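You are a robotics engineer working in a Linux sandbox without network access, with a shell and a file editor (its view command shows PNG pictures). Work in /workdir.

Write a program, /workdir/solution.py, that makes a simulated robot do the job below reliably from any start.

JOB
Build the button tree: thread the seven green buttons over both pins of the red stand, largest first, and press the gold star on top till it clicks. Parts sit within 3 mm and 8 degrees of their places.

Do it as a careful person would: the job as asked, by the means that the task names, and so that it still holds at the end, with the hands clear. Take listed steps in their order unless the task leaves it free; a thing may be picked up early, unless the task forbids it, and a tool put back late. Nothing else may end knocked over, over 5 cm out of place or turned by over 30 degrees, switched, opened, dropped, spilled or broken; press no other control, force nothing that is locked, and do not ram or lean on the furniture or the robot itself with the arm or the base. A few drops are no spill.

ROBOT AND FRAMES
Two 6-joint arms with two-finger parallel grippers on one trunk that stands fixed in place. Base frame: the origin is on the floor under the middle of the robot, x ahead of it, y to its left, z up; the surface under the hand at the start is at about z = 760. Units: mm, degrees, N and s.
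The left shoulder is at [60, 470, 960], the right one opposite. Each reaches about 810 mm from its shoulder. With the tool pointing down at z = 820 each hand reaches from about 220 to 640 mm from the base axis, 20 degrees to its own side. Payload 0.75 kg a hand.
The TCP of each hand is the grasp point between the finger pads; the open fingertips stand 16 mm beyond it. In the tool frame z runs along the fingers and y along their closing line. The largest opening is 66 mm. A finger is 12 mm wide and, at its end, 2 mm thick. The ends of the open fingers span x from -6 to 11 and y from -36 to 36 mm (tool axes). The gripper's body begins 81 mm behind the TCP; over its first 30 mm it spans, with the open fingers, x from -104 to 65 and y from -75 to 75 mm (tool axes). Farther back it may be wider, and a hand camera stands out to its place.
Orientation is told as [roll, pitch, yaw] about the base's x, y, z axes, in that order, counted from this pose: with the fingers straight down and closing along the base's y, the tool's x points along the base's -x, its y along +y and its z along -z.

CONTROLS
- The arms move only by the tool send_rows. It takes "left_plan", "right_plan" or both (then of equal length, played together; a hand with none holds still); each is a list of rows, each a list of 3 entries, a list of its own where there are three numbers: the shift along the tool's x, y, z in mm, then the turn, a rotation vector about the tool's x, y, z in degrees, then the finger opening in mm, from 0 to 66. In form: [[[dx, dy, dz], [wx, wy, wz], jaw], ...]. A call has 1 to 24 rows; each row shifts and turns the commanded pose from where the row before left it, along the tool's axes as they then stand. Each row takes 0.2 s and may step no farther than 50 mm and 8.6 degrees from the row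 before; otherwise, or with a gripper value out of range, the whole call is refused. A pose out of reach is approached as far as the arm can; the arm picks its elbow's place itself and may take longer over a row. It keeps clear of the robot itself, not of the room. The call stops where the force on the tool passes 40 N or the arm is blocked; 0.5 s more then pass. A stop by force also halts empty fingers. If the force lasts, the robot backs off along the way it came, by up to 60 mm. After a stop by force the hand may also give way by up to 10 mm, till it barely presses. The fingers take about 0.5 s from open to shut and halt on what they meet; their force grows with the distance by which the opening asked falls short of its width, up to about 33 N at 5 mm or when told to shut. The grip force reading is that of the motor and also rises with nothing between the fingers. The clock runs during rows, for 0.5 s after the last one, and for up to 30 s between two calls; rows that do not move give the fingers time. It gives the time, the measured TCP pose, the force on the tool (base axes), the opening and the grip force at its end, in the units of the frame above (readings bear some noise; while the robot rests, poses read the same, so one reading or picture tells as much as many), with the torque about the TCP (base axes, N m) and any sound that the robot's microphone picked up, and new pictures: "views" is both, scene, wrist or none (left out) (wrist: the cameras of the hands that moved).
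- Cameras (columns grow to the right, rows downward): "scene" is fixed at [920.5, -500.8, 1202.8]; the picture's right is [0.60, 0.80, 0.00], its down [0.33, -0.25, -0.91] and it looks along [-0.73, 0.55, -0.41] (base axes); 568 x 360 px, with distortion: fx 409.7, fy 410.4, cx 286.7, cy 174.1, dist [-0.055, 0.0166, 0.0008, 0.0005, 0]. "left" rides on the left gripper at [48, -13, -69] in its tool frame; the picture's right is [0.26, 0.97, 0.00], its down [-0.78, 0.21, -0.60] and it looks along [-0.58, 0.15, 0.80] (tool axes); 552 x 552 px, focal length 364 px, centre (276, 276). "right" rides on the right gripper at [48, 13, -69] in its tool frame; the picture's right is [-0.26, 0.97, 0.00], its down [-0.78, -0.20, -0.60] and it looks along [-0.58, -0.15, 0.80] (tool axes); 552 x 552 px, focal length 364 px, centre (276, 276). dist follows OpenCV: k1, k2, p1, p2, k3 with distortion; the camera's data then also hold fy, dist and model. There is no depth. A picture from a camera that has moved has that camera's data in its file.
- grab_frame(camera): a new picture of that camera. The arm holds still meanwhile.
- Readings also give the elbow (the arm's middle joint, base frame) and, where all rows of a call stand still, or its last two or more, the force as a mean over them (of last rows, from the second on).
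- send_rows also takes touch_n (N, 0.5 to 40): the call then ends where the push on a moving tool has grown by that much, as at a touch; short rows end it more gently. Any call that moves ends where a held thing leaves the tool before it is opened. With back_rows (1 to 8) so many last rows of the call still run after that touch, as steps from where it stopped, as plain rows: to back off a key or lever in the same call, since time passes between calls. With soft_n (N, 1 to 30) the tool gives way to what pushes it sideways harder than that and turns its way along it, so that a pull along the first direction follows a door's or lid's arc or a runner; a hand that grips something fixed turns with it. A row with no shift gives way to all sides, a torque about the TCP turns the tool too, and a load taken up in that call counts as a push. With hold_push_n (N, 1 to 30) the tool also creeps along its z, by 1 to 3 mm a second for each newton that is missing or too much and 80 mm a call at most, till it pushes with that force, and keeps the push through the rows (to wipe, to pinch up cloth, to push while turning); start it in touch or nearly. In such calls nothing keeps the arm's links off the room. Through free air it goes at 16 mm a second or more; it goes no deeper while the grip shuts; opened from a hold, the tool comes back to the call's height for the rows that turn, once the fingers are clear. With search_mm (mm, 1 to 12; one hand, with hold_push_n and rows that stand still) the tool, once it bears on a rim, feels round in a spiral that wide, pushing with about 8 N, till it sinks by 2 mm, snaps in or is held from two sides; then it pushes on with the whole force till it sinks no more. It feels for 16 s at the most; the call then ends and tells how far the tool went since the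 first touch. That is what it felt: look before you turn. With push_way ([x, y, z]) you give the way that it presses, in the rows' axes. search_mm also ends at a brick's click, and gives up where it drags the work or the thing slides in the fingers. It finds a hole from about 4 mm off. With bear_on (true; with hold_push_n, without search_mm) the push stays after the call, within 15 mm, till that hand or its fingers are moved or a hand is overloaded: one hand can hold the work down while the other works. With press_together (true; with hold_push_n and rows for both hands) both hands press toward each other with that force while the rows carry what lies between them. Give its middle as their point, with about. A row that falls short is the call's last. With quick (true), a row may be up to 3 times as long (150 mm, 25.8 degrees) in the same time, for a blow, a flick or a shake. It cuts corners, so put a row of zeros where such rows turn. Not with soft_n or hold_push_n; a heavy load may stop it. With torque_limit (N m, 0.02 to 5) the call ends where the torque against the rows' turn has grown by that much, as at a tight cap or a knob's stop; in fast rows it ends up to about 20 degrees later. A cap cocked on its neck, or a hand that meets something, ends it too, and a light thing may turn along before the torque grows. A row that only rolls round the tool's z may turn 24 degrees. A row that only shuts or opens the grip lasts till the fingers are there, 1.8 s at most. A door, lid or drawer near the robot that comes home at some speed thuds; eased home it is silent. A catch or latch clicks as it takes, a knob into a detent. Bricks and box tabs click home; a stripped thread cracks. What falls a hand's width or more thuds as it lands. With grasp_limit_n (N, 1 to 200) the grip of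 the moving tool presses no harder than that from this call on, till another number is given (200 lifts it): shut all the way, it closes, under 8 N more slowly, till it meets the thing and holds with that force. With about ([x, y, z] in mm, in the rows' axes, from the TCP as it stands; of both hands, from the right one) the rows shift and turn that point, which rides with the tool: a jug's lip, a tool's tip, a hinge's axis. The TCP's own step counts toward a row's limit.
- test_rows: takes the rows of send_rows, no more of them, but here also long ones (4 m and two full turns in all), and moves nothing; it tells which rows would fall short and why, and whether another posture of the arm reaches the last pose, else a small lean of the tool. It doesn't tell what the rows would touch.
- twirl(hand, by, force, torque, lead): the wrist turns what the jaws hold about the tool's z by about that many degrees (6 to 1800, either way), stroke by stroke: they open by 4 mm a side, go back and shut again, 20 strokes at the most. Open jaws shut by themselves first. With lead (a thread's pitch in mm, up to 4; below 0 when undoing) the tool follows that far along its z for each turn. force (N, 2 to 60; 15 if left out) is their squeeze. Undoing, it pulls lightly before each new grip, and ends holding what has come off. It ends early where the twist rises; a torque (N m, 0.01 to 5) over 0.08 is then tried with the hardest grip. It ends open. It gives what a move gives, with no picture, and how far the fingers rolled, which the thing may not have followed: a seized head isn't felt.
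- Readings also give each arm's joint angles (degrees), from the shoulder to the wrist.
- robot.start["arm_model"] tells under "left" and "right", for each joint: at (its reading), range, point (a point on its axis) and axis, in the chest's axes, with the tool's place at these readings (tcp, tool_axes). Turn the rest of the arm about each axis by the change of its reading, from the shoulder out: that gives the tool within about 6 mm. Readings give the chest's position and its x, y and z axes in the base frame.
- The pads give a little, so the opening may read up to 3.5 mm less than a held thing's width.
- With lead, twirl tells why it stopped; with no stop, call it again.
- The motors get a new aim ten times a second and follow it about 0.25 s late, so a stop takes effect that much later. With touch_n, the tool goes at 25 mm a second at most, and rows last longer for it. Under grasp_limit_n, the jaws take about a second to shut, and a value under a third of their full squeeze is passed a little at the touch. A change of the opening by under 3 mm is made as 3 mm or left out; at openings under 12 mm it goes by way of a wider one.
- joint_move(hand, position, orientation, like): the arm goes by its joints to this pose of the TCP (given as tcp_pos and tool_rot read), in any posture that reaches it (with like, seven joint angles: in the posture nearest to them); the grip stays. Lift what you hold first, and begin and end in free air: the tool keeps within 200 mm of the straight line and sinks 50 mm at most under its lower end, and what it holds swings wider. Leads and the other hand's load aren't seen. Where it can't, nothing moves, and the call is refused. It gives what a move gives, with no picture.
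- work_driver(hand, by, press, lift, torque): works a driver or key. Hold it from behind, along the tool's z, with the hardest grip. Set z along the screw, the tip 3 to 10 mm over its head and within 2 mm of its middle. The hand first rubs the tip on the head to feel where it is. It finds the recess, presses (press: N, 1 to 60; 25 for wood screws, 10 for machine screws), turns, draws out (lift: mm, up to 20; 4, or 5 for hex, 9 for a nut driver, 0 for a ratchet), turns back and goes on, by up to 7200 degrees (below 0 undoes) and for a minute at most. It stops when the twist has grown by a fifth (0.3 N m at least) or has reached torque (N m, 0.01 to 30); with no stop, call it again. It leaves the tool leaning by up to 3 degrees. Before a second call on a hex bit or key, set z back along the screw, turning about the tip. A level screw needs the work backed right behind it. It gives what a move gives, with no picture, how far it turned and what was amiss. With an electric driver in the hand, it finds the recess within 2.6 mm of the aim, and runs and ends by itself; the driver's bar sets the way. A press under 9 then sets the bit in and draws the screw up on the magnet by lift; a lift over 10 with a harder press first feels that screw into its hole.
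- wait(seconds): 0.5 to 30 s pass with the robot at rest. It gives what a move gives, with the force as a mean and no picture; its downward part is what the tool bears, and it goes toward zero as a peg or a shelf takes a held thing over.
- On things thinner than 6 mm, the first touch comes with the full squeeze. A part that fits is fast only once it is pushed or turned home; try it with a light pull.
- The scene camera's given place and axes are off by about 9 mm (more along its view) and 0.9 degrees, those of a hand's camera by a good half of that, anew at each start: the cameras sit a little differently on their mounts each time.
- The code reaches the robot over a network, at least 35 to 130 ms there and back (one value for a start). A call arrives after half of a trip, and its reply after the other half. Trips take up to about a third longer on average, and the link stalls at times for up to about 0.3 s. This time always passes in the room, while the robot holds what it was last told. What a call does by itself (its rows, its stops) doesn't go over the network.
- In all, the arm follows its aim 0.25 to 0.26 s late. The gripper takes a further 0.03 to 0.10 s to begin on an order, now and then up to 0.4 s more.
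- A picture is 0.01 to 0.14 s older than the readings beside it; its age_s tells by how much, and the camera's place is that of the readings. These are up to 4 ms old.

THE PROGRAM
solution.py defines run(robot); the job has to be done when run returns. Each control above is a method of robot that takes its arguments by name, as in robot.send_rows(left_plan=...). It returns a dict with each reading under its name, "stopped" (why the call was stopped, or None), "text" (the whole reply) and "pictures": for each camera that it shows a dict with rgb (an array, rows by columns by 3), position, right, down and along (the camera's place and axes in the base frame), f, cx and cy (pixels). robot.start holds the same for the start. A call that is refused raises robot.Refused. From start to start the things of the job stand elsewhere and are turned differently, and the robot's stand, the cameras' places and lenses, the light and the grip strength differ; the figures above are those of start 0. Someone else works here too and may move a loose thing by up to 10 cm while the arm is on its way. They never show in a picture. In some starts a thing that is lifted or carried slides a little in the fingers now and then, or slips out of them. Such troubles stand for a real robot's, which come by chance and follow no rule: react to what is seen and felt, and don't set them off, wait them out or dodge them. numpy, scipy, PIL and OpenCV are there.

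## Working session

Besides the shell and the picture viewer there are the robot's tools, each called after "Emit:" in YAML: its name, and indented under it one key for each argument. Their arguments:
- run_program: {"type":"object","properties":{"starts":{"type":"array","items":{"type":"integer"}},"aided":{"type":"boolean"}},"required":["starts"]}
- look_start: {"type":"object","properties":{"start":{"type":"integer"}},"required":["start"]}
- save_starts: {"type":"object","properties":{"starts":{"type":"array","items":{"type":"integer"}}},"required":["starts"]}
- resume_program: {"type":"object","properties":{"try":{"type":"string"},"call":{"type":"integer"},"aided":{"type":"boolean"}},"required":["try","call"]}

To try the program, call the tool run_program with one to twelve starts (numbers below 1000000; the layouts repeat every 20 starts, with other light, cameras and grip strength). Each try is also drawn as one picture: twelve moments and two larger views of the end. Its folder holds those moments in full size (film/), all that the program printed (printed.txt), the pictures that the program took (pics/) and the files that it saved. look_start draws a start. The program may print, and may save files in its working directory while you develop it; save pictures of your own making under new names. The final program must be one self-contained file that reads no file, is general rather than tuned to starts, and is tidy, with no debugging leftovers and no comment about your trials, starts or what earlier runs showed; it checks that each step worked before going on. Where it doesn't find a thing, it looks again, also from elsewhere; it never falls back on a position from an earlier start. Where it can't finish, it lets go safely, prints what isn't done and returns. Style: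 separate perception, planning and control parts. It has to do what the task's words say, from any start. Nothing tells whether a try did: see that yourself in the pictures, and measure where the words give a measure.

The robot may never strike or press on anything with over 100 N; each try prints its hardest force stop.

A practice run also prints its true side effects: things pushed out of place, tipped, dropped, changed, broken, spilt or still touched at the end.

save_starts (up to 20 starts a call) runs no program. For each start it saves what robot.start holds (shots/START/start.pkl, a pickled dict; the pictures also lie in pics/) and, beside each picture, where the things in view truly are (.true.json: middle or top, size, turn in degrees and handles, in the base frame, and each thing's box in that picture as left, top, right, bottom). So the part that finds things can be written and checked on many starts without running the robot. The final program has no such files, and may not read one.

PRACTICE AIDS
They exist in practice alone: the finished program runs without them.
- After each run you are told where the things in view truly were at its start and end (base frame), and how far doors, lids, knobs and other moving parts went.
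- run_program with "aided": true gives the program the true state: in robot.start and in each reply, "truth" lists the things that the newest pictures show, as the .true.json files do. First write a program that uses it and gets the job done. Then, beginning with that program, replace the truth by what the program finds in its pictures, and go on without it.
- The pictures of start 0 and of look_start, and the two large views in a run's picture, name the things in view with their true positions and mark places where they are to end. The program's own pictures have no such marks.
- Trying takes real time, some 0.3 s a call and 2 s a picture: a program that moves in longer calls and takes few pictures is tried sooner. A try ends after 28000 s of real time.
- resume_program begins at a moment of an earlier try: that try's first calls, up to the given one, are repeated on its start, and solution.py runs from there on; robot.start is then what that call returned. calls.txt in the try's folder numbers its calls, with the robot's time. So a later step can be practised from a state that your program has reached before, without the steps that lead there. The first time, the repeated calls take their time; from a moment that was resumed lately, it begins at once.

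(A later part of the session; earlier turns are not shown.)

```bash
cd /workdir; cat src/40_planning.py src/50_control.py
```

```text
# ------------------------------------------------------------------ planning

# A hold is the part's pose in the tool's frame; only final holds serve for threading.
Holds = namedtuple('Holds', 'poses widths costs final')
Plan = namedtuple('Plan', 'side hold width spot')    # spot: where to lay the part down, or None for the pins

HOVER = 35.0    # the height from which the hand comes straight down


def hand_boxes(gap):
    """Boxes round the hand, as low and high corners in the tool's frame with y taken positive."""
    half = gap / 2
    return np.array([[[-4, half, 6], [10, half + 5.5, 16]], [[-7, half, -10], [13, half + 12, 6]],
                     [[-11, half, -35], [19, half + 22, -10]], [[-20, half, -81], [30, half + 38, -35]],
                     [[25, 0, -95], [72, 36, -58]], [[-104, 0, -111], [65, 75, -81]], [[-70, 0, -230], [70, 60, -111]]])


def lifted(poses, height):
    poses = np.array(poses)
    poses[..., 2, 3] += height
    return poses


def opening_for(width):
    return np.minimum(FULL_GAP, width + 14)


def button_holds(width):
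    """Holds by the rim, with the fingertips' lowest corner just above the underside."""
    holds = []
    for lean, heading in itertools.product(np.arange(-20, 71, 5), np.arange(0, 360, 7.5)):
        anchor = np.mean(FINGER_TIP_X) + 4.2 * np.clip(lean / 25, -1, 1)
        height = 1 - BUTTON_THICKNESS / 2 + max((x - anchor) * np.sin(np.radians(lean)) for x in FINGER_TIP_X)
        pose = frame([anchor, 0, FINGER_TIP_Z]) @ inverse(frame(height * UP, tool_axes(heading, lean)))
        holds.append((pose, width, 0.15 * abs(lean - 22), lean <= 40))
    return Holds(*map(np.array, zip(*holds)))


def star_holds():
    """Holds by the hub with the camera on its side are final; those by the points only move the star about."""
    def hold(place, axes, depth):
        return frame([np.mean(FINGER_TIP_X), 0, FINGER_TIP_Z - depth]) @ inverse(frame(place, axes))

    holds = []
    for face, lean, roll, depth in itertools.product((0, 180), range(50, 121, 10), range(-30, 31, 10), (7, 4)):
        cost = 0.15 * abs(lean - 80) + 0.1 * abs(roll) + (7 - depth)
        holds += [(hold(7.5 * UP, tool_axes(face + roll, lean), depth), HUB_DIAMETER, cost, lean <= 90),
                  (hold(7.5 * UP, tool_axes(face + roll, -lean), depth), HUB_DIAMETER, cost + 2, False)]
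    point = STAR_OUTER * rotation([-72, 0, 0]) @ UP + STAR_MIDDLE * UP
    top = STAR_MIDDLE + STAR_OUTER
    for face, turn, lean in itertools.product((0, 180), range(0, 360, 90), range(-30, 41, 10)):
        axes = rotation(face * UP) @ rotation([0, 90, 0]) @ tool_axes(turn, lean)
        height, width = (top / 2, top) if turn % 180 else (point[2], 2 * point[1])
        holds.append((hold(height * UP, axes, 3), width, 8 + 0.1 * abs(lean), False))
    return Holds(*map(np.array, zip(*holds)))


def laid_down(part, spots, holds):
    """The tool's poses for laying a part on spots; a steeply held button is tipped, to keep the hand up."""
    if part is STAR:
        return spots @ np.linalg.inv(holds)
    tips = np.maximum(0, np.degrees(np.arccos(-holds[..., 2, 2])) - 42)
    poses = spots @ np.linalg.inv(holds)
    across, places = poses[..., :3, 1], np.broadcast_to(spots[..., :3, 3], poses.shape[:-2] + (3,))
    turns = Rotation.from_rotvec((across * tips[..., None]).reshape(-1, 3), degrees=True).as_matrix()
    poses[..., :3, 3] -= places
    poses[..., :3, :] = turns.reshape(poses.shape[:-2] + (3, 3)) @ poses[..., :3, :]
    poses[..., :3, 3] += places
    return lifted(poses, part.reach * np.sin(np.radians(tips)))


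class Planner:
    """Chooses viewpoints, holds and routes, given where the stand and the loose parts are."""

    PLENTY = 20.0    # a margin beyond this is no better

    def __init__(self, rig):
        self.rig, self.loose, self.stacked = rig, {}, []
        self.holds = {part: star_holds() if part is STAR else button_holds(part.width) for part in PARTS}
        self.main = None

    def seat(self, part):
        """The part's place on the tree."""
        height = TRUNK_HEIGHT + BUTTON_THICKNESS * PARTS.index(part) - part.underside
        return shifted(self.rig.stand, height * UP)

    def _balls(self, without):
        """What stands in the way, as middles and radii of balls; the next seat counts as taken."""
        stand = np.vstack([np.c_[ring(POT_RADIUS - 12, DISC_HEIGHT - 10, count=10), np.full(10, 13)],
                           np.c_[ring(POT_RADIUS + 2, 6, count=12), np.full(12, 12)],
                           [[0, 0, z, 9] for z in np.arange(LONG_PIN - 7, DISC_HEIGHT, -8)]])
        bodies = [(self.rig.stand, stand)]
        bodies += [(self.seat(part), part.balls) for part in PARTS[:len(self.stacked) + 1] if part is not without]
        bodies += [(pose, part.balls) for part, pose in self.loose.items() if part is not without]
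        return np.vstack([np.c_[transform(pose, balls[:, :3]), balls[:, 3]] for pose, balls in bodies])

    def on_board(self, points, margin):
        local = transform(inverse(self.rig.stand), points)[..., :2]
        low, high = np.transpose(BOARD_AREA)
        return np.all((local > low + margin) & (local < high - margin), -1)

    def _height(self, poses, points):
        """How far the lowest of some points of the tool is above board, table or the robot's deck."""
        places = np.einsum('nij,mj->nmi', poses[:, :3, :3], points) + poses[:, None, :3, 3]
        ground = np.where(self.on_board(places, -1.0), BOARD_Z, TABLE_Z)
        return np.min(places[..., 2] - np.where(places[..., 0] < DECK_X, DECK_Z, ground), 1)

    def clearances(self, side, poses, gap, without=None, load=None, with_tips=True):
        """From each obstacle, for many poses: of the hand, its load (points in the tool's frame) and the forearm."""
        boxes, balls = hand_boxes(gap), self._balls(without)
        corners = np.array([corner for box in boxes[0 if with_tips else 3:]
                            for corner in itertools.product(box[:, 0], [*box[:, 1], *-box[:, 1]], box[:, 2])])
        if load is not None:
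            corners, folded = np.vstack([corners, load]), np.c_[load[:, 0], np.abs(load[:, 1]), load[:, 2]]
            boxes = np.vstack([boxes, [[folded.min(0) * [1, 0, 1], folded.max(0)]]])
        local = np.einsum('nji,nmj->nmi', poses[:, :3, :3], balls[:, :3] - poses[:, None, :3, 3])
        local[..., 1] = np.abs(local[..., 1])
        hand = np.min([np.linalg.norm(np.maximum(0, np.maximum(low - local, local - high)), axis=-1)
                       for low, high in boxes], axis=0) - balls[:, 3]
        chain = self.rig.chains[side]
        arm = np.linspace(chain.wrist(poses), np.broadcast_to(chain.shoulder, (len(poses), 3)), 20)
        forearm = np.linalg.norm(arm - transform(self.rig.stand, LONG_PIN * UP), axis=-1).min(0) - 40
        return np.c_[hand, forearm, self._height(poses, corners) - 4]

    def room(self, side, poses, gap, without=None, with_tips=True):
        return self.clearances(side, poses, gap, without, with_tips=with_tips).min(1)

    def _merit(self, side, part, poses, widths):
        """The least margin in coming down on each pose from above; only those over 0 will do."""
        shape, chain = poses.shape[:-2], self.rig.chains[side]
        poses, widths = poses.reshape(-1, 4, 4), np.broadcast_to(widths, shape).ravel()
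        merits = np.minimum(np.minimum(chain.ease(poses), chain.ease(lifted(poses, HOVER))), self.PLENTY)
        for width in np.unique(widths):
            gap = opening_for(width)
            tips = np.array(list(itertools.product(FINGER_TIP_X, np.array([-gap, -width, width, gap]) / 2, [FINGER_TIP_Z])))
            for margin in (lambda some: 8 * (self._height(some, tips) + 1.5),
                           lambda some: 1.5 * (self.room(side, some, gap, part, with_tips=False) - 3),
                           lambda some: 1.5 * (self.room(side, lifted(some, HOVER), gap, part, with_tips=False) - 3)):
                good = (merits > 0) & (widths == width)
                if good.any():
                    merits[good] = np.minimum(merits[good], margin(poses[good]))
        return merits.reshape(shape)

    def threading(self, part, holds):
        """For each hold: the margin in threading the part, the cost of the posture, and the part's turn."""
        chain, seat = self.rig.chains[self.main], self.seat(part)
        rise = self.rig.stand[2, 3] + LONG_PIN + 20 - seat[2, 3] - part.underside
        poses = np.array([spun(seat, turn) for turn in (0, 180)])[:, None] @ np.linalg.inv(holds)
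        askew = heading_of(np.moveaxis(poses[..., :3, 1], -1, 0)) - 90 - heading_of(seat[:3, 3] - chain.shoulder)
        askew = np.abs((askew + 180) % 360 - 180)
        merits = np.min([chain.ease(poses), chain.ease(lifted(poses, rise)), 75 - askew], axis=0).clip(max=self.PLENTY)
        best = np.argmax(merits - 0.06 * askew, axis=0), np.arange(len(holds))
        return merits[best], 0.06 * askew[best], 180 * best[0]

    def plan(self, part):
        """The best way to take a loose part: straight to the pins, or to a spot from which that can be done."""
        def worth(merits, costs):
            return np.where(merits > 0, merits + 10 - costs - 2 * np.maximum(0, 7 - merits), -np.inf)

        holds = self.holds[part]
        onward, awkward, _ = self.threading(part, holds.poses)
        onward = np.where(holds.final, onward, 0.0)
        final, costs = np.flatnonzero(onward > 0), holds.costs + awkward
        picks = {side: self._merit(side, part, self.loose[part] @ np.linalg.inv(holds.poses), holds.widths)
                 for side in SIDES}
        direct = worth(np.minimum(picks[self.main], onward), costs) + 12
        k = np.argmax(direct)
        best, plan = direct[k], Plan(self.main, holds.poses[k], holds.widths[k], None)
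        for spots in self._spots(part):
            if best > 18:
                break
            poses = spots[:, None] @ np.linalg.inv(holds.poses[final])
            later = np.minimum(self._merit(self.main, part, poses, holds.widths[final]), onward[final])
            later = worth(later, costs[final]).max(1, initial=-np.inf)
            spots, later = spots[later > best], later[later > best]
            for side in SIDES if len(spots) else ():
                usable = np.argsort(-worth(picks[side], holds.costs))[:min(80, np.sum(picks[side] > 0))]
                now = self._merit(side, part, laid_down(part, spots[:, None], holds.poses[usable]), holds.widths[usable])
                now = worth(np.minimum(now, picks[side][usable]), holds.costs[usable])
                both = np.minimum(now, later[:, None]) + 0.05 * (np.maximum(now, later[:, None]) - 30)
                if both.max(initial=-np.inf) > best:
                    spot, k = np.unravel_index(np.argmax(both), both.shape)
                    best, plan = both[spot, k], Plan(side, holds.poses[usable[k]], holds.widths[usable[k]], spots[spot])
        return plan if best > -np.inf else None

    def _spots(self, part):
        """Yields free, flat places on the board, the best first, each as the part's poses in all its turns."""
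        grid = np.array(list(itertools.product(np.arange(-140, 60, 5), np.arange(-300, 301, 10), [0])))
        places, balls = transform(self.rig.stand, grid), self._balls(part)
        free = np.min(np.linalg.norm(places[:, None, :2] - balls[:, :2], axis=-1) - balls[:, 3], 1) - part.reach
        aside = np.abs(places[:, 1] - 60 * SIDES[self.main])
        rating = np.where(self.on_board(places, part.reach + 6) & (free > 10),
                          np.minimum(free, 45) - 0.15 * aside - 0.1 * places[:, 0], -np.inf)
        while rating.max() > -np.inf:
            place = places[np.argmax(rating)]
            yield np.array([spun(frame([*place[:2], BOARD_Z]), yaw) @ part.lying
                            for yaw in range(0, 360 if part is STAR else 180, 15)])
            rating[np.linalg.norm(places - place, axis=1) < 40] = -np.inf

    def resting_place(self, side, part, hold, width):
        """Where an arm can best let go of what it holds, as low over the board as the fingers allow, or None."""
        spots = np.array(list(self._spots(part))).reshape(-1, 4, 4)
        for height in (1, 5, 10, 20):
            merits = self._merit(side, part, laid_down(part, lifted(spots, height), hold), width)
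            if merits.max(initial=0) > 0:
                return lifted(spots[np.argmax(merits)], height)
        return None

    def over_pins(self, part, hold, height):
        """The tool's pose that has the part in line with the pins, its underside so high over their top."""
        turn = self.threading(part, hold[None])[2][0]
        return spun(lifted(self.rig.stand, LONG_PIN + height - part.underside), turn) @ inverse(hold)

    def pressing(self, point):
        """The most upright pose that puts a point of the tool between the seated star's shoulders."""
        seat = self.seat(STAR)
        poses = np.array([frame(transform(seat, (STAR_SHOULDERS + 2) * UP), tool_axes(heading_of(seat[:3, 0]), lean))
                          @ frame(-point) for lean in range(10, 51, 5)])
        ease = self.rig.chains[self.main].ease(lifted(poses, HOVER))
        return poses[np.argmax(np.minimum(ease, 10))]

    def vantage(self, side, target, distance, turn, lean):
        """A pose that shows the target ahead of the fingers, from as near as the arm gets, or None."""
        chain, mount = self.rig.chains[side], self.rig.mounts[side]
        poses = []
        for step in range(16):
            axes = tool_axes(heading_of(target - chain.shoulder) + turn, lean + 1.5 * step)
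            poses.append(frame(target - axes @ transform(mount, (distance + 6 * step) * np.array([0, -0.24, 0.97])), axes))
        poses = np.array(poses)
        good = (chain.ease(poses) > 8) & (self.room(side, poses, FULL_GAP) > 18)
        return poses[np.argmax(good)] if good.any() else None

    def _raised(self, side, pose, height):
        """The pose brought up to a height, and toward the shoulder if the arm's reach asks for it."""
        chain = self.rig.chains[side]
        pose = lifted(pose, max(0.0, height - pose[2, 3]))
        inward = unit((chain.shoulder - chain.wrist(pose)) * [1, 1, 0])
        return shifted(pose, inward * 1.3 * max(0.0, 10 - chain.slack(pose)))

    def route(self, side, start, goal, gap, without=None, load=None):
        """The lowest clear way between two poses, as legs of joint angles."""
        chain, best = self.rig.chains[side], None
        for height in (0, 840, 900, 970, 1010, 1060):
            stops = [start] + [self._raised(side, pose, height) for pose in (start, goal) if pose[2, 3] < height - 5]
            stops += [goal]
            legs = []
            for first, second in zip(stops, stops[1:]):
                ends = chain.angles(np.array([first, second]))
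                count = max(np.abs(ends[1] - ends[0]).max() / 7, np.linalg.norm((second - first)[:3, 3]) / 35)
                legs.append(np.linspace(*ends, int(count) + 2)[1:])
            poses = np.array([start] + [chain.pose(angles) for angles in np.vstack(legs)])
            room = self.clearances(side, poses, gap, without, load)
            away = [np.linalg.norm((poses - end)[:, :2, 3], axis=1, keepdims=True) for end in (start, goal)]
            shortfall = np.max(np.minimum(room[0] + 0.2 * away[0], room[-1] + 0.2 * away[1]).clip(max=22) - room)
            if best is None or shortfall < best[0] - 1:
                best = shortfall, legs
            if shortfall < 2:
                break
        if best[0] > 2: trace('ROUTE', best[0], start[:3, 3], goal[:3, 3], room[0].min(), room[-1].min())
        return best[1]


# ------------------------------------------------------------------- control

class Setback(Exception):
    """A step didn't work out; the job takes stock and tries again."""


class Arm:
    """Moves one arm in true poses, making up for the joints' sag and friction."""

    FRICTION = np.array([0.33, 0.72, 0.33, 0.0, 0.0, 0.25])      # half the dead band of each joint
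    COMPLIANCE = np.array([0.23, 0.23, 0.23, 1.0, 0.9, 2.0])    # degrees that a joint gives for 1 N m
    SHOULDER = 1

    def __init__(self, robot, rig, side):
        self.robot, self.rig, self.side, self.chain = robot, rig, side, rig.chains[side]
        self.sounds = []
        self._read(robot.start)
        self.command = self.motors.copy()
        self.sag, self.way = np.zeros(6), np.zeros(6)
        self.jaw = self.gap

    def _read(self, reply):
        """Merges the joint and tool readings into finer motor angles than either gives."""
        self.reply = reply
        angles = np.array(reply[self.side + '_joint angles'], float)[self.chain.used]
        roll, pitch, yaw = reply[self.side + '_tool_rot']
        axes = rotation([0, 0, yaw]) @ rotation([0, pitch, 0]) @ rotation([roll, 0, 0]) @ TOOL_DOWN
        pose, slopes = self.chain.jacobian(angles)
        weights = np.repeat([1 / 0.1, 1 / 0.04], 3)
        error = difference(frame(reply[self.side + '_tcp_pos'], axes), pose)
        self.motors = angles + np.linalg.lstsq(np.vstack([slopes * weights[:, None], np.eye(6) / 0.035]),
                                               np.r_[error * weights, np.zeros(6)], rcond=None)[0]
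        self.gap = float(reply[self.side + '_finger_gap'])
        self.force = np.array(reply[self.side + '_force'], float)
        self.sounds += [line for line in reply['text'].splitlines() if line.startswith('heard')]

    @property
    def angles(self):
        return self.motors + self.rig.offsets[self.side]

    @property
    def pose(self):
        return self.chain.pose(self.angles)

    def view(self):
        return View(self.rig, self.side, self.motors, self.gap, self.reply['pictures'][self.side])

    def _send(self, commands, rest=0, look=False, **options):
        """Plays motor commands, one to a row, then rests."""
        rows, pose = [], self.chain.pose(self.command)
        for command in commands:
            goal = self.chain.pose(command)
            step = inverse(pose) @ goal
            count = int(max(np.linalg.norm(step[:3, 3]) / 48, np.linalg.norm(rotation_vector(step[:3, :3])) / 8.4)) + 1
            whole, start = difference(goal, pose), pose
            for k in range(count):
                goal = nudged(start, whole * (k + 1) / count)
                step, pose = inverse(pose) @ goal, goal
                rows.append([step[:3, 3].tolist(), rotation_vector(step[:3, :3]).tolist(), self.jaw])
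            self.command = command
        rows += [[[0, 0, 0], [0, 0, 0], self.jaw]] * rest
        while rows:
            batch, rows = rows[:24], rows[24:]
            pictures = {'views': 'wrist'} if look and not rows else {}
            self._read(self.robot.send_rows(**{self.side + '_plan': batch}, **pictures, **options))
            if self.reply['stopped'] or 'out of reach' in self.reply['text']:
                self.command = self.motors + self.sag
                raise Setback(f"the {self.side} arm was stopped: {self.reply['stopped'] or 'out of reach'}")

    def follow(self, path, look=False, rest=1, learn=True):
        """Runs through true joint angles, leading each joint by its lag."""
        commands, last, before = [], self.motors, self.motors
        for angles in path:
            motors = angles - self.rig.offsets[self.side]
            moving = np.abs(motors - last) > 0.06
            self.way = np.where(moving, np.sign(motors - last), self.way)
            last = np.where(moving, motors, last)
            commands.append(motors + self.sag + self.way * self.FRICTION)
        self._send(commands, rest, look)
        if learn:
            lag = self.command - self.motors - self.way * self.FRICTION
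            driven = np.abs(last - before) > 0.15
            self.sag = np.where(driven, self.sag + 0.7 * np.clip(lag - self.sag, -1.5, 1.5), self.sag)

    def travel(self, legs, **options):
        """Runs a route, coming nearly to rest at its corners."""
        self.follow([angles for leg in legs for angles in (*leg, leg[-1])], **options)

    def line(self, goal, step=25.0, **options):
        """A straight move, for short ways that are known to be free."""
        start = self.pose
        whole = difference(goal, start)
        count = int(max(np.linalg.norm(whole[:3]) / step, np.linalg.norm(whole[3:]) / 6)) + 1
        if self.chain.slack(goal) < 1:
            raise Setback(f'a pose is out of the {self.side} arm\'s reach')
        self.follow(self.chain.angles(np.array([nudged(start, whole * (k + 1) / count) for k in range(count)])), **options)

    def settle(self, goal, within=1.5, tries=3):
        for _ in range(tries):
            if np.linalg.norm(difference(goal, self.pose)[:3]) < within:
                break
            self.line(goal)

    def look(self):
        self._send([], rest=1, look=True)
        return self.view()

    def grip(self, opening, rest=3, look=False):
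        self.jaw = float(np.clip(opening, 0, FULL_GAP))
        self._send([], rest, look)

    def dip(self, point, height):
        """Lowers a point of the tool by the shoulder alone: the other joints stay stuck and don't wander."""
        joint = self.SHOULDER
        pose, points, axes = self.chain.solve_forward(self.angles)
        place = transform(pose, point)
        change = (height - place[2]) / np.radians(np.cross(axes[joint], place - points[joint]))[2]
        self.way[joint] = np.sign(change)
        command = self.command.copy()
        command[joint] = self.motors[joint] + change + self.sag[joint] + self.way[joint] * self.FRICTION[joint]
        self._send(np.linspace(self.command, command, int(abs(change) / 0.4) + 2)[1:], rest=1)

    def press(self, forces):
        """Bears straight down with one force after another till a click is heard; tells whether it was."""
        base, self.sounds = self.command, []
        torques = -np.degrees(self.chain.jacobian(self.angles)[1][2]) / 1000
        for force in forces:
            self._send(np.linspace(self.command, base + self.COMPLIANCE * torques * force, 3)[1:], rest=1)
            trace('  press', force, self.pose[:3, 3], self.force, self.sounds)
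            if self.clicked():
                break
        self._send(np.linspace(self.command, base, 4)[1:], rest=1)
        return self.clicked()

    def clicked(self):
        return any(word in sound for sound in self.sounds for word in ('click', 'snap'))
```

```bash
cd /workdir; cat src/60_job.py; cat dev/head.py dev/x3.py dev/x4.py
```

```text
# ------------------------------------------------------------------- the job

Held = namedtuple('Held', 'arm part hold width')


class Job:
    """Takes the parts to the tree one by one, checking each step and starting over after a setback."""

    SURVEY = ((260, 350), (410, 350), (400, 120), (260, 110))    # x, and y toward the arm's own side
    ATTEMPTS, DIPS = 12, 14
    CAUGHT = 4.4    # a part this far below the long pin's top has both pins in it

    def __init__(self, robot):
        self.rig = Rig(robot.start)
        self.planner = Planner(self.rig)
        self.arms = {side: Arm(robot, self.rig, side) for side in SIDES}
        self.held = None
        self.clicked = False

    @property
    def main(self):
        return self.arms[self.planner.main]

    @property
    def tree(self):
        return self.rig.stand, tree_solids(len(self.planner.stacked))

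    # Getting about

    def go(self, arm, goal, part=None, look=False):
        """Takes an arm to a pose by a clear route; gives the view from there if asked to."""
        if self.rig.stand is None:
            arm.line(goal, step=45, look=look)
        else:
            loaded = self.held and self.held.arm is arm
            load = transform(self.held.hold, np.vstack(self.held.part.solids)[::5]) if loaded else None
            arm.travel(self.planner.route(arm.side, arm.pose, goal, max(arm.gap, arm.jaw), part, load), look=look)
        return arm.view() if look else None

    def park(self, arm):
        home = frame([290, 430 * SIDES[arm.side], 1010], TOOL_DOWN)
        if np.linalg.norm(difference(home, arm.pose)) > 40:
            self.go(arm, home)

    def use(self, side):
        """Gives an arm, with the other one out of its way."""
        for arm in self.arms.values():
            if arm.side != side:
                self.park(arm)
        return self.arms[side]

    # Looking

    def survey(self, shift=(0, 0), turn=0):
        views = []
        for side, way in SIDES.items():
            arm = self.use(side)
            arm.jaw = FULL_GAP
            for x, y in self.SURVEY:
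                goal = frame([x + shift[0], way * (y + shift[1]), 1020], tool_axes(-way * (14 + turn), 0))
                if arm.chain.ease(goal) > 0:
                    views.append(self.go(arm, goal, look=True))
        return views

    def look_at(self, arm, target, viewpoints):
        arm.jaw = FULL_GAP
        goals = (self.planner.vantage(arm.side, target, *viewpoint) for viewpoint in viewpoints)
        return [self.go(arm, goal, look=True) for goal in goals if goal is not None]

    def calibrate(self):
        """Finds the stand and the parts, and learns both arms' errors from views of the stand."""
        rig, views = self.rig, self.survey()
        rig.fit_fingers(views)
        if not rig.fit_disc(views):
            views += self.survey((30, -60), 20)
            if not rig.fit_disc(views):
                raise Setback('the stand was not found')
        self.planner.loose = survey_parts(views, PARTS, self.tree)
        self.planner.main = 'left' if rig.stand[1, 3] > 0 else 'right'
        close = []
        for side in sorted(SIDES, key=lambda side: side == self.planner.main):
            close += self.look_at(self.use(side), transform(rig.stand, 96 * UP),
                                  ((260, 0, 15), (230, -35, 25), (230, 35, 25)))
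        rig.fit_disc(views + close)
        close += self.look_at(self.main, transform(rig.stand, 96 * UP), ((170, 25, 25), (170, -25, 25), (160, 0, 30)))
        for lean, back, up in ((65, 45, 15), (85, 35, 0)):
            goal = frame(rig.stand[:3, 3] + [-back, 0, LONG_PIN + up], tool_axes(0, lean))
            close.append(self.go(self.main, goal, look=True))
        rig.fit_disc(views + close)
        support = rig.fit_pins(views + close, close)
        trace('calibrated', support, rig.stand[:3, 3], heading_of(rig.stand[:3, 0]))
        if support < 0.6:
            raise Setback('the pins were not found')
        self.planner.loose = survey_parts(views, PARTS, self.tree)

    def search(self, part):
        """Looks over the whole work surface, from new places each time, till the part shows."""
        for shift, turn in (((0, 0), 0), ((30, -70), 25), ((-30, 90), -20)):
            loose = [other for other in PARTS if other not in self.planner.stacked]
            found = survey_parts(self.survey(shift, turn), loose, self.tree)
            self.planner.loose.update(found)
            trace('search', part.width, [p.width for p in found])
            if part in found:
                return
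        raise Setback(f'{part.name} was not found')

    def inspect(self, part):
        """Measures a loose part from close by, with the arm that is to take it; gives the plan for it."""
        if part not in self.planner.loose:
            self.search(part)
        looked = []
        while True:
            plan, middle = self.planner.plan(part), transform(self.planner.loose[part], part.middle)
            side = plan.side if plan else 'left' if middle[1] > 0 else 'right'
            if side in looked:
                if plan is None:
                    raise Setback(f'{part.name} lies where neither hand can take it')
                return plan
            for viewpoints in (((150, -25, 5), (140, 20, 12)), ((210, 50, 5), (210, -50, 5))):
                pose = locate(self.look_at(self.use(side), middle, viewpoints), part, middle, self.tree)
                if pose is not None:
                    break
            else:
                del self.planner.loose[part]
                raise Setback(f'{part.name} is no longer where it was seen')
            self.planner.loose[part] = pose
            looked.append(side)

    def on_tree(self, part, view=None):
        """Whether the part sits on its seat, by the view at hand or by new ones."""
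        seat = self.planner.seat(part)
        for viewpoint in ([None] if view else []) + [(150, 0, 20), (150, -30, 30), (150, 30, 30)]:
            for picture in self.look_at(self.use(self.planner.main), seat[:3, 3], [viewpoint]) if viewpoint else [view]:
                off = seated(picture, part, seat)
                trace('  seated', off)
                if off is not None and np.linalg.norm(off[:2]) < 4 and abs(off[2] - 1) < 5:
                    return True
        return False

    # Handling

    def pick(self, part, plan):
        arm, pose = self.use(plan.side), self.planner.loose[part]
        arm.jaw = float(opening_for(plan.width))
        view = self.go(arm, lifted(pose @ inverse(plan.hold), HOVER), part, look=True)
        seen = refine([view], part, pose, [1.5, 1.5, 1.5, 0.5, 0.5, 0.5], [view.hidden([self.tree])], (8, 4, 3))
        trace('pick', part.width, plan.side, 'relay' if plan.spot is not None else 'direct', seen.quality, difference(seen.pose, pose))
        if seen.quality < 0.45 or np.linalg.norm(difference(seen.pose, pose)[:3]) > 4:
            raise Setback(f'{part.name} has moved')
        goal = shifted(pose, difference(seen.pose, pose)[:3]) @ inverse(plan.hold)
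        arm.settle(lifted(goal, 15), within=2.0)
        arm.settle(goal, within=1.5)
        miss = difference(arm.pose, goal)
        arm.grip(0)
        trace('  grip', miss, arm.gap)
        if not -4.2 < arm.gap - plan.width < 1.2:
            arm.grip(opening_for(plan.width))
            arm.line(lifted(goal, HOVER))
            raise Setback(f'the fingers missed {part.name}')
        hold = inverse(arm.pose) @ seen.pose
        hold[1, 3] = plan.hold[1, 3]    # the fingers centre what they close on
        self.held = Held(arm, part, hold, plan.width)
        del self.planner.loose[part]
        arm.line(lifted(arm.pose, HOVER), step=12, look=True)
        self.measure_hold()

    def measure_hold(self):
        """Measures the held part in the newest picture."""
        arm, part, hold, width = self.held
        if arm.gap < width - 6:
            raise Setback(f'{part.name} slipped out of the fingers')
        hold = in_hand(arm.view(), part, hold)
        if hold is None:
            raise Setback(f'{part.name} sits askew in the fingers')
        trace('  hold', difference(hold, self.held.hold))
        self.held = self.held._replace(hold=hold)

    def check_hold(self):
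        """Gives the hold, measured anew if the newest picture shows that the part has slid."""
        if not unmoved(self.held.arm.view(), self.held.part, self.held.hold):
            self.measure_hold()
        return self.held.hold

    def set_down(self, spot, checked=True):
        arm, part, hold, _ = self.held
        self.go(arm, lifted(laid_down(part, spot, hold), HOVER), part, look=checked)
        goal = laid_down(part, spot, self.check_hold() if checked else hold)
        arm.settle(lifted(goal, 12), within=3.0)
        arm.line(goal, step=6)
        arm.settle(goal, within=2.0, tries=1)
        self.release()
        self.planner.loose[part] = spot
        arm.line(lifted(goal, HOVER))

    def release(self):
        self.held.arm.grip(opening_for(self.held.width))
        self.held = None

    def depth_on_pins(self):
        """How far the held part's underside is below the top of the pins; 0 if it is beside them."""
        arm, part, hold, _ = self.held
        place = transform(inverse(self.rig.stand) @ arm.pose @ hold, part.underside * UP)
        return LONG_PIN - place[2] if np.linalg.norm(place[:2]) < 5 else 0.0

    def catch_pins(self):
        """Lines the held part up over the pins and dips it, a little aside after each miss, till they enter."""
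        arm, part, hold, _ = self.held
        self.go(arm, self.planner.over_pins(part, hold, 25), part, look=True)
        for attempt in range(self.DIPS):
            hold = self.check_hold()
            if self.planner.threading(part, hold[None])[0][0] < -5:
                raise Setback(f'{part.name} has turned too far in the fingers')
            stand = sight_pins(arm.view(), self.rig.stand, PARTS.index(part), (arm.pose @ hold, part.solids))
            trace('  pins', None if stand is None else difference(stand, self.rig.stand))
            self.rig.stand = self.rig.stand if stand is None else stand
            aside = 0.8 * np.sqrt(max(0, attempt - 1)) * rotation(137.5 * attempt * UP)[:, 0]
            goal = shifted(self.planner.over_pins(part, hold, 6), aside)
            arm.line(lifted(goal, 7))
            arm.settle(goal, within=1.0, tries=4)
            before = difference(arm.pose @ hold, goal @ hold)
            arm.dip(transform(hold, part.underside * UP), self.rig.stand[2, 3] + LONG_PIN - 12)
            trace('  dip', attempt, before[:3], difference(arm.pose @ hold, self.planner.over_pins(part, hold, 0) @ hold), arm.force)
            if self.depth_on_pins() > self.CAUGHT:
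                return
            arm.line(lifted(goal, 19), look=True)
        raise Setback(f'{part.name} did not go onto the pins')

    def thread(self):
        """Threads the held part, lets go of it on its seat and draws back."""
        self.catch_pins()
        arm, part, hold, _ = self.held
        if part is not STAR:
            level = self.planner.seat(part)[2, 3] + part.underside + 1
            arm.line(self.planner.over_pins(part, hold, level - self.rig.stand[2, 3] - LONG_PIN), step=8, learn=False)
            arm.dip(transform(hold, part.underside * UP), level)
            trace('  down', difference(arm.pose @ hold, self.planner.seat(part))[:3], arm.force)
        self.release()
        arm.line(arm.pose @ frame(-55 * UP), look=True)

    def recover(self):
        """Empties the hand safely: on the pins the part is let go, elsewhere it is laid on the board."""
        if self.held:
            arm, part, hold, width = self.held
            if arm.gap < width - 6 or self.depth_on_pins() > self.CAUGHT:
                self.release()
                arm.line(arm.pose @ frame(-40 * UP))
                return
            arm.line(lifted(arm.pose, 15))
            spot = self.planner.resting_place(arm.side, part, hold, width)
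            if spot is None:
                raise Setback(f'there is no place to lay {part.name} down')
            self.set_down(spot, checked=False)

    def place(self, part):
        """Gets a part onto the tree, by way of the board where one hold doesn't serve for it all."""
        for attempt in range(self.ATTEMPTS):
            try:
                self.recover()
                if attempt and part not in self.planner.loose and self.on_tree(part):
                    break
                plan = self.inspect(part)
                self.pick(part, plan)
                if plan.spot is not None:
                    self.set_down(plan.spot)
                    continue
                self.thread()
                if self.on_tree(part, self.main.view()):
                    break
            except Setback as setback:
                print(f'Trying again: {setback}.')
                trace('SETBACK', setback)
        else:
            raise Setback(f'{part.name} could not be threaded')
        self.planner.stacked.append(part)

    def press_star(self):
        """Presses on the star's shoulders, a fingertip on each, till it clicks."""
        arm, corner = self.main, np.array([FINGER_TIP_X[1], 0, FINGER_TIP_Z])
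        self.clicked = self.clicked or arm.clicked()
        goal = self.planner.pressing(corner)
        arm.jaw = 22.0
        self.go(arm, lifted(goal, 25))
        arm.settle(lifted(goal, 6), within=1.2)
        arm.line(lifted(goal, -1), step=3, learn=False)
        self.clicked = arm.press(range(6, 35, 4)) or self.clicked
        arm.line(lifted(goal, HOVER))

    def finish(self):
        self.recover()
        for arm in self.arms.values():
            arm.jaw = FULL_GAP
            self.park(arm)


def run(robot):
    job = Job(robot)
    try:
        job.calibrate()
        for part in PARTS:
            job.place(part)
        job.press_star()
        print('clicked', job.clicked, job.on_tree(STAR))
    except Setback as setback:
        print(f'Not done: {setback}.')
    job.finish()


import sys; sys.path.insert(0,'/workdir/dev'); import rec as _rec, ck as _ck
np.set_printoptions(precision=1,suppress=True,linewidth=200)
_R=[None]
def trace(*a):
    with open('trace.txt','a') as f: print(_R[0].n if _R[0] else '',*[round(float(x),2) if isinstance(x,float) else x for x in a],file=f)


import sys; sys.path.insert(0,'/workdir/dev'); import rec as _rec, ck as _ck
np.set_printoptions(precision=1,suppress=True,linewidth=200)
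_R=[None]
def trace(*a):
    with open('trace.txt','a') as f: print(_R[0].n if _R[0] else '',*[round(float(x),2) if isinstance(x,float) else x for x in a],file=f)
_run=run
_place=Job.place
def _p(job,part):
    _ck.save(job,PARTS,'ck_%d.pkl'%_R[0].n,_R[0].start); return _place(job,part)
Job.place=_p
def run(robot):
    _R[0]=_rec.Recorder(robot); _run(_R[0])


import sys; sys.path.insert(0,'/workdir/dev'); import rec as _rec, ck as _ck
np.set_printoptions(precision=1,suppress=True,linewidth=200)
_R=[None]
def trace(*a):
    with open('trace.txt','a') as f: print(_R[0].n if _R[0] else '',*[round(float(x),2) if isinstance(x,float) else x for x in a],file=f)
def run(robot):
    import pickle
    R=_R[0]=_rec.Recorder(robot); R.start=pickle.load(open('/workdir/runs/009_start1/ck_208.pkl','rb'))['start']
    job=_ck.restore(Job,PARTS,R,'/workdir/runs/010_start1/ck_225.pkl'); part=STAR; arm=job.main
    seat=job.planner.seat(part)
    def star(): return [(t['centre'],t['tilt'],t['yaw'],t['foot_top_z']) for t in arm.reply.get('truth',[]) if 'star' in t['name']]
    arm.grip(40,look=True); trace('open',star())
    arm.line(arm.pose@frame(-45*UP),look=True); v=arm.view()
    s=match([v],STAR,seat,[silhouette(STAR)],[2,2,8,4,4,4],(14,7,3),[v.hidden()]); trace('seen',s.quality,difference(s.pose,seat),star())
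    job.planner.stacked.append(STAR)
    point=np.array([FINGER_TIP_X[1],0,FINGER_TIP_Z]); 
    goal=frame(transform(seat,[0,0,39]),tool_axes(heading_of(seat[:3,0]),20))@frame(-point)
    trace('ease',arm.chain.ease(goal))
    arm.jaw=22; job.go(arm,lifted(goal,25),look=True); arm.settle(lifted(goal,6),within=1); arm.look()
    C=np.array([.23,.23,.23,1,.9,2])
    arm.line(lifted(goal,-1),step=3,learn=False); base=arm.command.copy(); pose,J=arm.chain.jacobian(arm.angles)
    trace('touch',transform(inverse(seat)@arm.pose,point),arm.force)
    for F in (5,10,15,20,25,30):
        arm._send(np.linspace(arm.command,base-C*np.degrees(J[2])/1000*F,3)[1:],rest=1,look=True)
        t=arm.reply['text']; trace(F,transform(inverse(seat)@arm.pose,point),difference(arm.pose,pose)[3:],arm.force,star(),[l for l in t.split('\n') if not l.startswith(('left','right','chest','time'))])
        if 'click' in t: break
    arm._send([base],rest=1); arm.line(lifted(goal,40),look=True); trace('end',star())
```

```bash
cd /workdir; cat dev/ed.py dev/rec.py dev/ck.py dev/rp.py dev/pics.py; ls runs; cat runs/012_start3/trace.txt | head -70
```

```text
def sub(f,a,b):
    s=open(f).read(); assert s.count(a)>=1,(f,a); open(f,'w').write(s.replace(a,b))
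def cut(f,a,b,new):
    s=open(f).read(); i=s.index(a); j=s.index(b,i) if b else len(s); open(f,'w').write(s[:i]+new+s[j:])
BASE,MOD,VIS,PAR,PLA,CON,JOB=['/workdir/src/'+n for n in ('10_base.py','20_models.py','30_vision.py','35_parts.py','40_planning.py','50_control.py','60_job.py')]
import pickle,cv2,numpy as np,time
class Recorder:
    def __init__(s,robot):
        s.r=robot; s.start=robot.start; s.Refused=robot.Refused; s.f=open('rec.pkl','wb'); pickle.dump(('start',{},robot.start),s.f); s.n=0
    def __getattr__(s,name):
        def call(**k):
            s.n+=1
            try: r=getattr(s.r,name)(**k)
            except s.Refused as e:
                pickle.dump((name,k,str(e)),s.f); s.f.flush(); raise
            pickle.dump((name,k,r),s.f); s.f.flush(); return r
        return call
def load(run):
    out=[]
    with open(run+'/rec.pkl','rb') as f:
        while True:
            try: out.append(pickle.load(f))
            except EOFError: return out
class End(BaseException): pass
class Replayer:
    class Refused(Exception): pass
    def __init__(s,run): s.log=load(run); s.start=s.log[0][2]; s.n=0
    def __getattr__(s,name):
        def call(**k):
            s.n+=1
            if s.n>=len(s.log): raise End()
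            n,kk,r=s.log[s.n]
            if n!=name or set(kk)!=set(k): print('DIVERGED at',s.n,n,name,set(kk),set(k)); raise End()
            if isinstance(r,str): raise s.Refused(r)
            return r
        return call
import pickle,numpy as np
def save(job,PARTS,path,start):
    d=dict(start=start,values=job.rig.values,first=job.rig.first_guess,stand=job.rig.stand,main=job.planner.main,stacked=[PARTS.index(p) for p in job.planner.stacked],
      loose={PARTS.index(p):v for p,v in job.planner.loose.items()},arms={s:{k:getattr(a,k) for k in('command','sag','way','jaw','motors','gap')} for s,a in job.arms.items()})
    pickle.dump(d,open(path,'wb'))
def restore(Job,PARTS,robot,path):
    d=pickle.load(open(path,'rb')); live=robot.start; robot.start=d['start']; job=Job(robot)
    job.rig.first_guess=d['first']; job.rig._adopt(d['values']); job.rig.stand=d['stand']; job.planner.main=d['main']
    job.planner.stacked=[PARTS[k] for k in d['stacked']]; job.planner.loose={PARTS[k]:v for k,v in d['loose'].items()}
    for s,a in job.arms.items(): vars(a).update(d['arms'][s])
    return job
# replays a run with the current code, with hooks to catch calls of chosen functions
from u import *
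import builtins
def replay(run,hooks=(),show=False,upto=None):
    R=rec.Replayer(run); log=[]
    core.trace=(lambda *a: print(R.n,*[round(x,2) if isinstance(x,float) else x for x in a])) if show else (lambda *a:None)
    for name in hooks:
        def wrap(f,name=name):
            def g(*a,**k):
                r=f(*a,**k); log.append((R.n,name,a,r)); return r
            return g
        setattr(core,name,wrap(getattr(core,name)))
    if upto: R.log=R.log[:upto+1]
    J=[]
    init=core.Job.__init__
    def init2(s,robot): init(s,robot); J.append(s)
    core.Job.__init__=init2
    try: core.run(R)
    except rec.End: pass
    core.Job.__init__=init
    return J[0],log
# pics.py run call... : shows the wrist pictures of these calls, with the truth of the parts named in env W
import sys,os; sys.path.insert(0,'/workdir/dev'); import rec,cv2,numpy as np
L=rec.load(sys.argv[1]); ims=[]; S=int(os.environ.get('S',400)); W=os.environ.get('W')
for n in map(int,sys.argv[2:]):
    r=L[n][2]
    for k,p in r.get('pictures',{}).items():
        im=cv2.resize(p['rgb'],(S,S),interpolation=cv2.INTER_AREA); cv2.putText(im,'%d %s'%(n,k),(4,16),0,.55,(255,255,0),2); ims.append(im)
    if W: print(n,r['time_s'],r['stopped'],[(t['centre'],t.get('yaw'),t.get('tilt')) for t in r.get('truth',[]) if (t['name']=='star topper' if W=='star' else t['name']=='jumbo button' and t['size'][0]==int(W))])
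c=min(len(ims),1280//S)
while len(ims)%c: ims.append(ims[0]*0)
cv2.imwrite('dev/m.png',np.vstack([np.hstack(ims[i:i+c]) for i in range(0,len(ims),c)])[...,::-1])
002_start1
003_start0
004_start0
004_start12
004_start3
005_start0
005_start12
006_start0
006_start12
006_start9
008_start0
008_start14
008_start17
008_start2
008_start3
008_start6
008_start9
009_start1
010_start1
011_start1
012_start0
012_start2
012_start3
012_start4
012_start5
012_start6
22 calibrated 0.96 [463.1  52.6 768.8] 0.22
26 pick 58 left direct 1.0 [-0.2 -0.4 -0.   0.  -0.  -0. ]
29   grip [ 0.2  1.  -0.7  0.1  0.1  0.1] 56.4
30   hold [-0.7  0.2 -0.3 -0.4  0.2 -0.1]
31   hold [ 1.3  0.  -1.   1.   0.   1.6]
31   pins [-0.9  0.5  0.  -0.   0.   0.5]
37   dip 0 [-2.3 -1.8 -1.1] [-0.9 -4.4  1.3  0.   0.1 -0.6] [-8.3  9.4  7. ]
38   hold [-1.  -0.   0.5  0.9  0.1  2. ]
38   pins [ 0.   0.3  0.   0.  -0.   0.3]
44   dip 1 [-1.5 -1.7  0.1] [ -1.5  -1.9 -12.    1.1   1.2  -0.1] [-7.9  8.1  0.2]
46   down [ 1.3 -0.5  1.5] [-3.9  3.4  2.7]
48   seated [ 1.1 -0.3  1.1 -0.2 -0.1 -0.3]
51 pick 52 left direct 1.0 [ 0.9  0.1  0.3 -0.2  0.3  0.3]
54   grip [ 0.5 -0.7  0.5 -0.  -0.2 -0.2] 50.5
55   hold [-0.5 -0.1  0.3  0.1 -0.2 -0.1]
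56   hold [1.3 0.1 2.3 0.2 0.6 1.6]
56   pins [-0.2  0.5 -0.   0.  -0.  -0.2]
59   dip 0 [-0.6 -0.7 -0.1] [ -2.7   1.1 -12.8   1.2   1.4  -0.3] [-2.9  3.7  1. ]
61   down [-0.2 -0.8  1.8] [0.5 0.  2.3]
63   seated [-0.   0.3  1.4 -1.1 -1.1 -0.5]
66 pick 46 left direct 1.0 [ 0.1 -0.6  0.2  0.1 -0.1  0.2]
69   grip [ 0.8  0.9  0.6 -0.   0.1  0.2] 44.3
70   hold [-0.5  0.2  0.4  0.2 -0.3  0.2]
72   pins [ 0.2 -0.   0.  -0.   0.   0.5]
78   dip 0 [-0.6 -0.5 -0.5] [  0.2  -0.9 -11.1   0.8   0.9  -0.1] [-5.   3.9  1. ]
80   down [ 1.4 -1.3  1.3] [-4.   3.1  4.5]
82   seated [ 0.2  0.1  1.8 -0.8 -1.1  0.1]
85 pick 40 left direct 1.0 [ 0.6  1.   0.4  0.6 -0.2  0.2]
91   grip [ 1.   0.2 -0.8 -0.  -0.  -0. ] 38.9
92   hold [-0.4  2.8 -0.5 -1.9  0.1 -1. ]
94   pins [ 0.1 -0.1  0.7 -0.   0.  -0.3]
97   dip 0 [-0.5 -0.8 -0.3] [ -2.1   2.  -13.8   1.2   1.5  -0.2] [-5.6  3.4  1.5]
99   down [-1.  -1.2  1.8] [ 0.8 -0.5  4.4]
101   seated [-1.5  0.8  1.4 -0.4 -0.3  0.2]
104 pick 35 left direct 1.0 [ 0.2 -0.3 -0.4 -0.2  0.3 -0.1]
107   grip [-0.2 -0.7 -1.  -0.2  0.1 -0.1] 33.5
108   hold [-0.6 -0.8  0.4 -0.3 -0.5 -0.3]
109   pins [-0.6 -0.1  0.5  0.  -0.  -0.4]
115   dip 0 [-1.   0.1  0. ] [-1.1  0.7 -0.5  0.3  0.5 -0.1] [-8.9  8.5  8.6]
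116   pins [ 0.1 -0.   0.3  0.  -0.  -0.1]
120   dip 1 [-0.5 -0.1 -0.1] [ -2.    1.  -11.3   1.1   1.   -0.1] [ 0.8 -1.   3.3]
122   down [0.6 0.4 0.8] [ 1.6 -2.1  4. ]
124   seated [-0.3  0.2 -0.3 -0.6 -0.1 -0.3]
128 pick 30 right relay 1.0 [-0.1 -0.8 -0.2 -0.8  0.2  0.4]
132   grip [ 0.8 -0.2  0.5 -0.1 -0.3  0.1] 28.9
133   hold [-0.3 -1.3 -2.5  3.6 -2.  -0.7]
134   hold [-0.4 -0.   1.1  2.4 -0.7  2.6]
144 pick 30 left direct 1.0 [-0.4  0.1  0.2 -0.7  0.4 -0.1]
147   grip [ 0.6  0.1  0.5  0.3 -0.  -0. ] 28.6
148   hold [-0.9  0.2  0.4 -1.2 -0.3 -1.1]
149   pins [-1.   0.2  0.  -0.  -0.  -0.2]
154   dip 0 [0.2 0.3 0.1] [ 1.2 -0.  -8.7  0.7  0.8  0.2] [-5.5  4.2  0.9]
156   down [ 0.6 -1.2 -0.3] [-3.5  5.3  3.7]
158   seated [-0.2 -0.3  0.1 -0.6 -0.9 -0.1]
162 pick 25 left direct 1.0 [ 1.8 -0.5  0.5 -0.4 -0.7 -0.2]
166   grip [ 0.3 -1.3  0.1 -0.3 -0.1 -0.1] 24.0
167   hold [-0.7  1.1  1.1 -0.4 -0.9 -0.3]
169   pins [ 0.   0.  -0.1 -0.   0.  -0. ]
175   dip 0 [0.9 1.8 0.4] [ 2.3  1.6 -0.1  0.4  0.3  0.6] [-5.5  4.9 10.9]
176   pins [ 0.3 -0.2  0.1 -0.   0.  -0. ]
180   dip 1 [-0.6 -0.2  0.3] [-0.3 -0.7 -7.6  0.7  0.7 -0.2] [-4.5  5.7  0.6]
182   down [0.6 0.5 0.3] [ 0.5 -2.   2.5]
184   seated [ 0.1  0.8  0.7  0.1 -0.6 -0. ]
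188 pick 24 right relay 0.82 [ 0.2  1.  -1.3  1.2  0.1  0.7]
191   grip [ 0.8  0.9  0.2  0.2 -0.3 -0.1] 24.0
192   hold [-0.6 -1.5  0.8  0.5 -2.4 -2.9]
193   hold [-0.7 -0.4  0.7 -0.1 -0.8 -0.5]
204 pick 24 left direct 0.82 [-0.4 -0.5 -0.1  0.7 -0.1 -0.4]
207   grip [ 1.1 -0.   0.5 -0.1 -0.1 -0. ] 23.2
208   hold [-0.4 -0.  -0.8 -4.2  1.3 -1.4]
```

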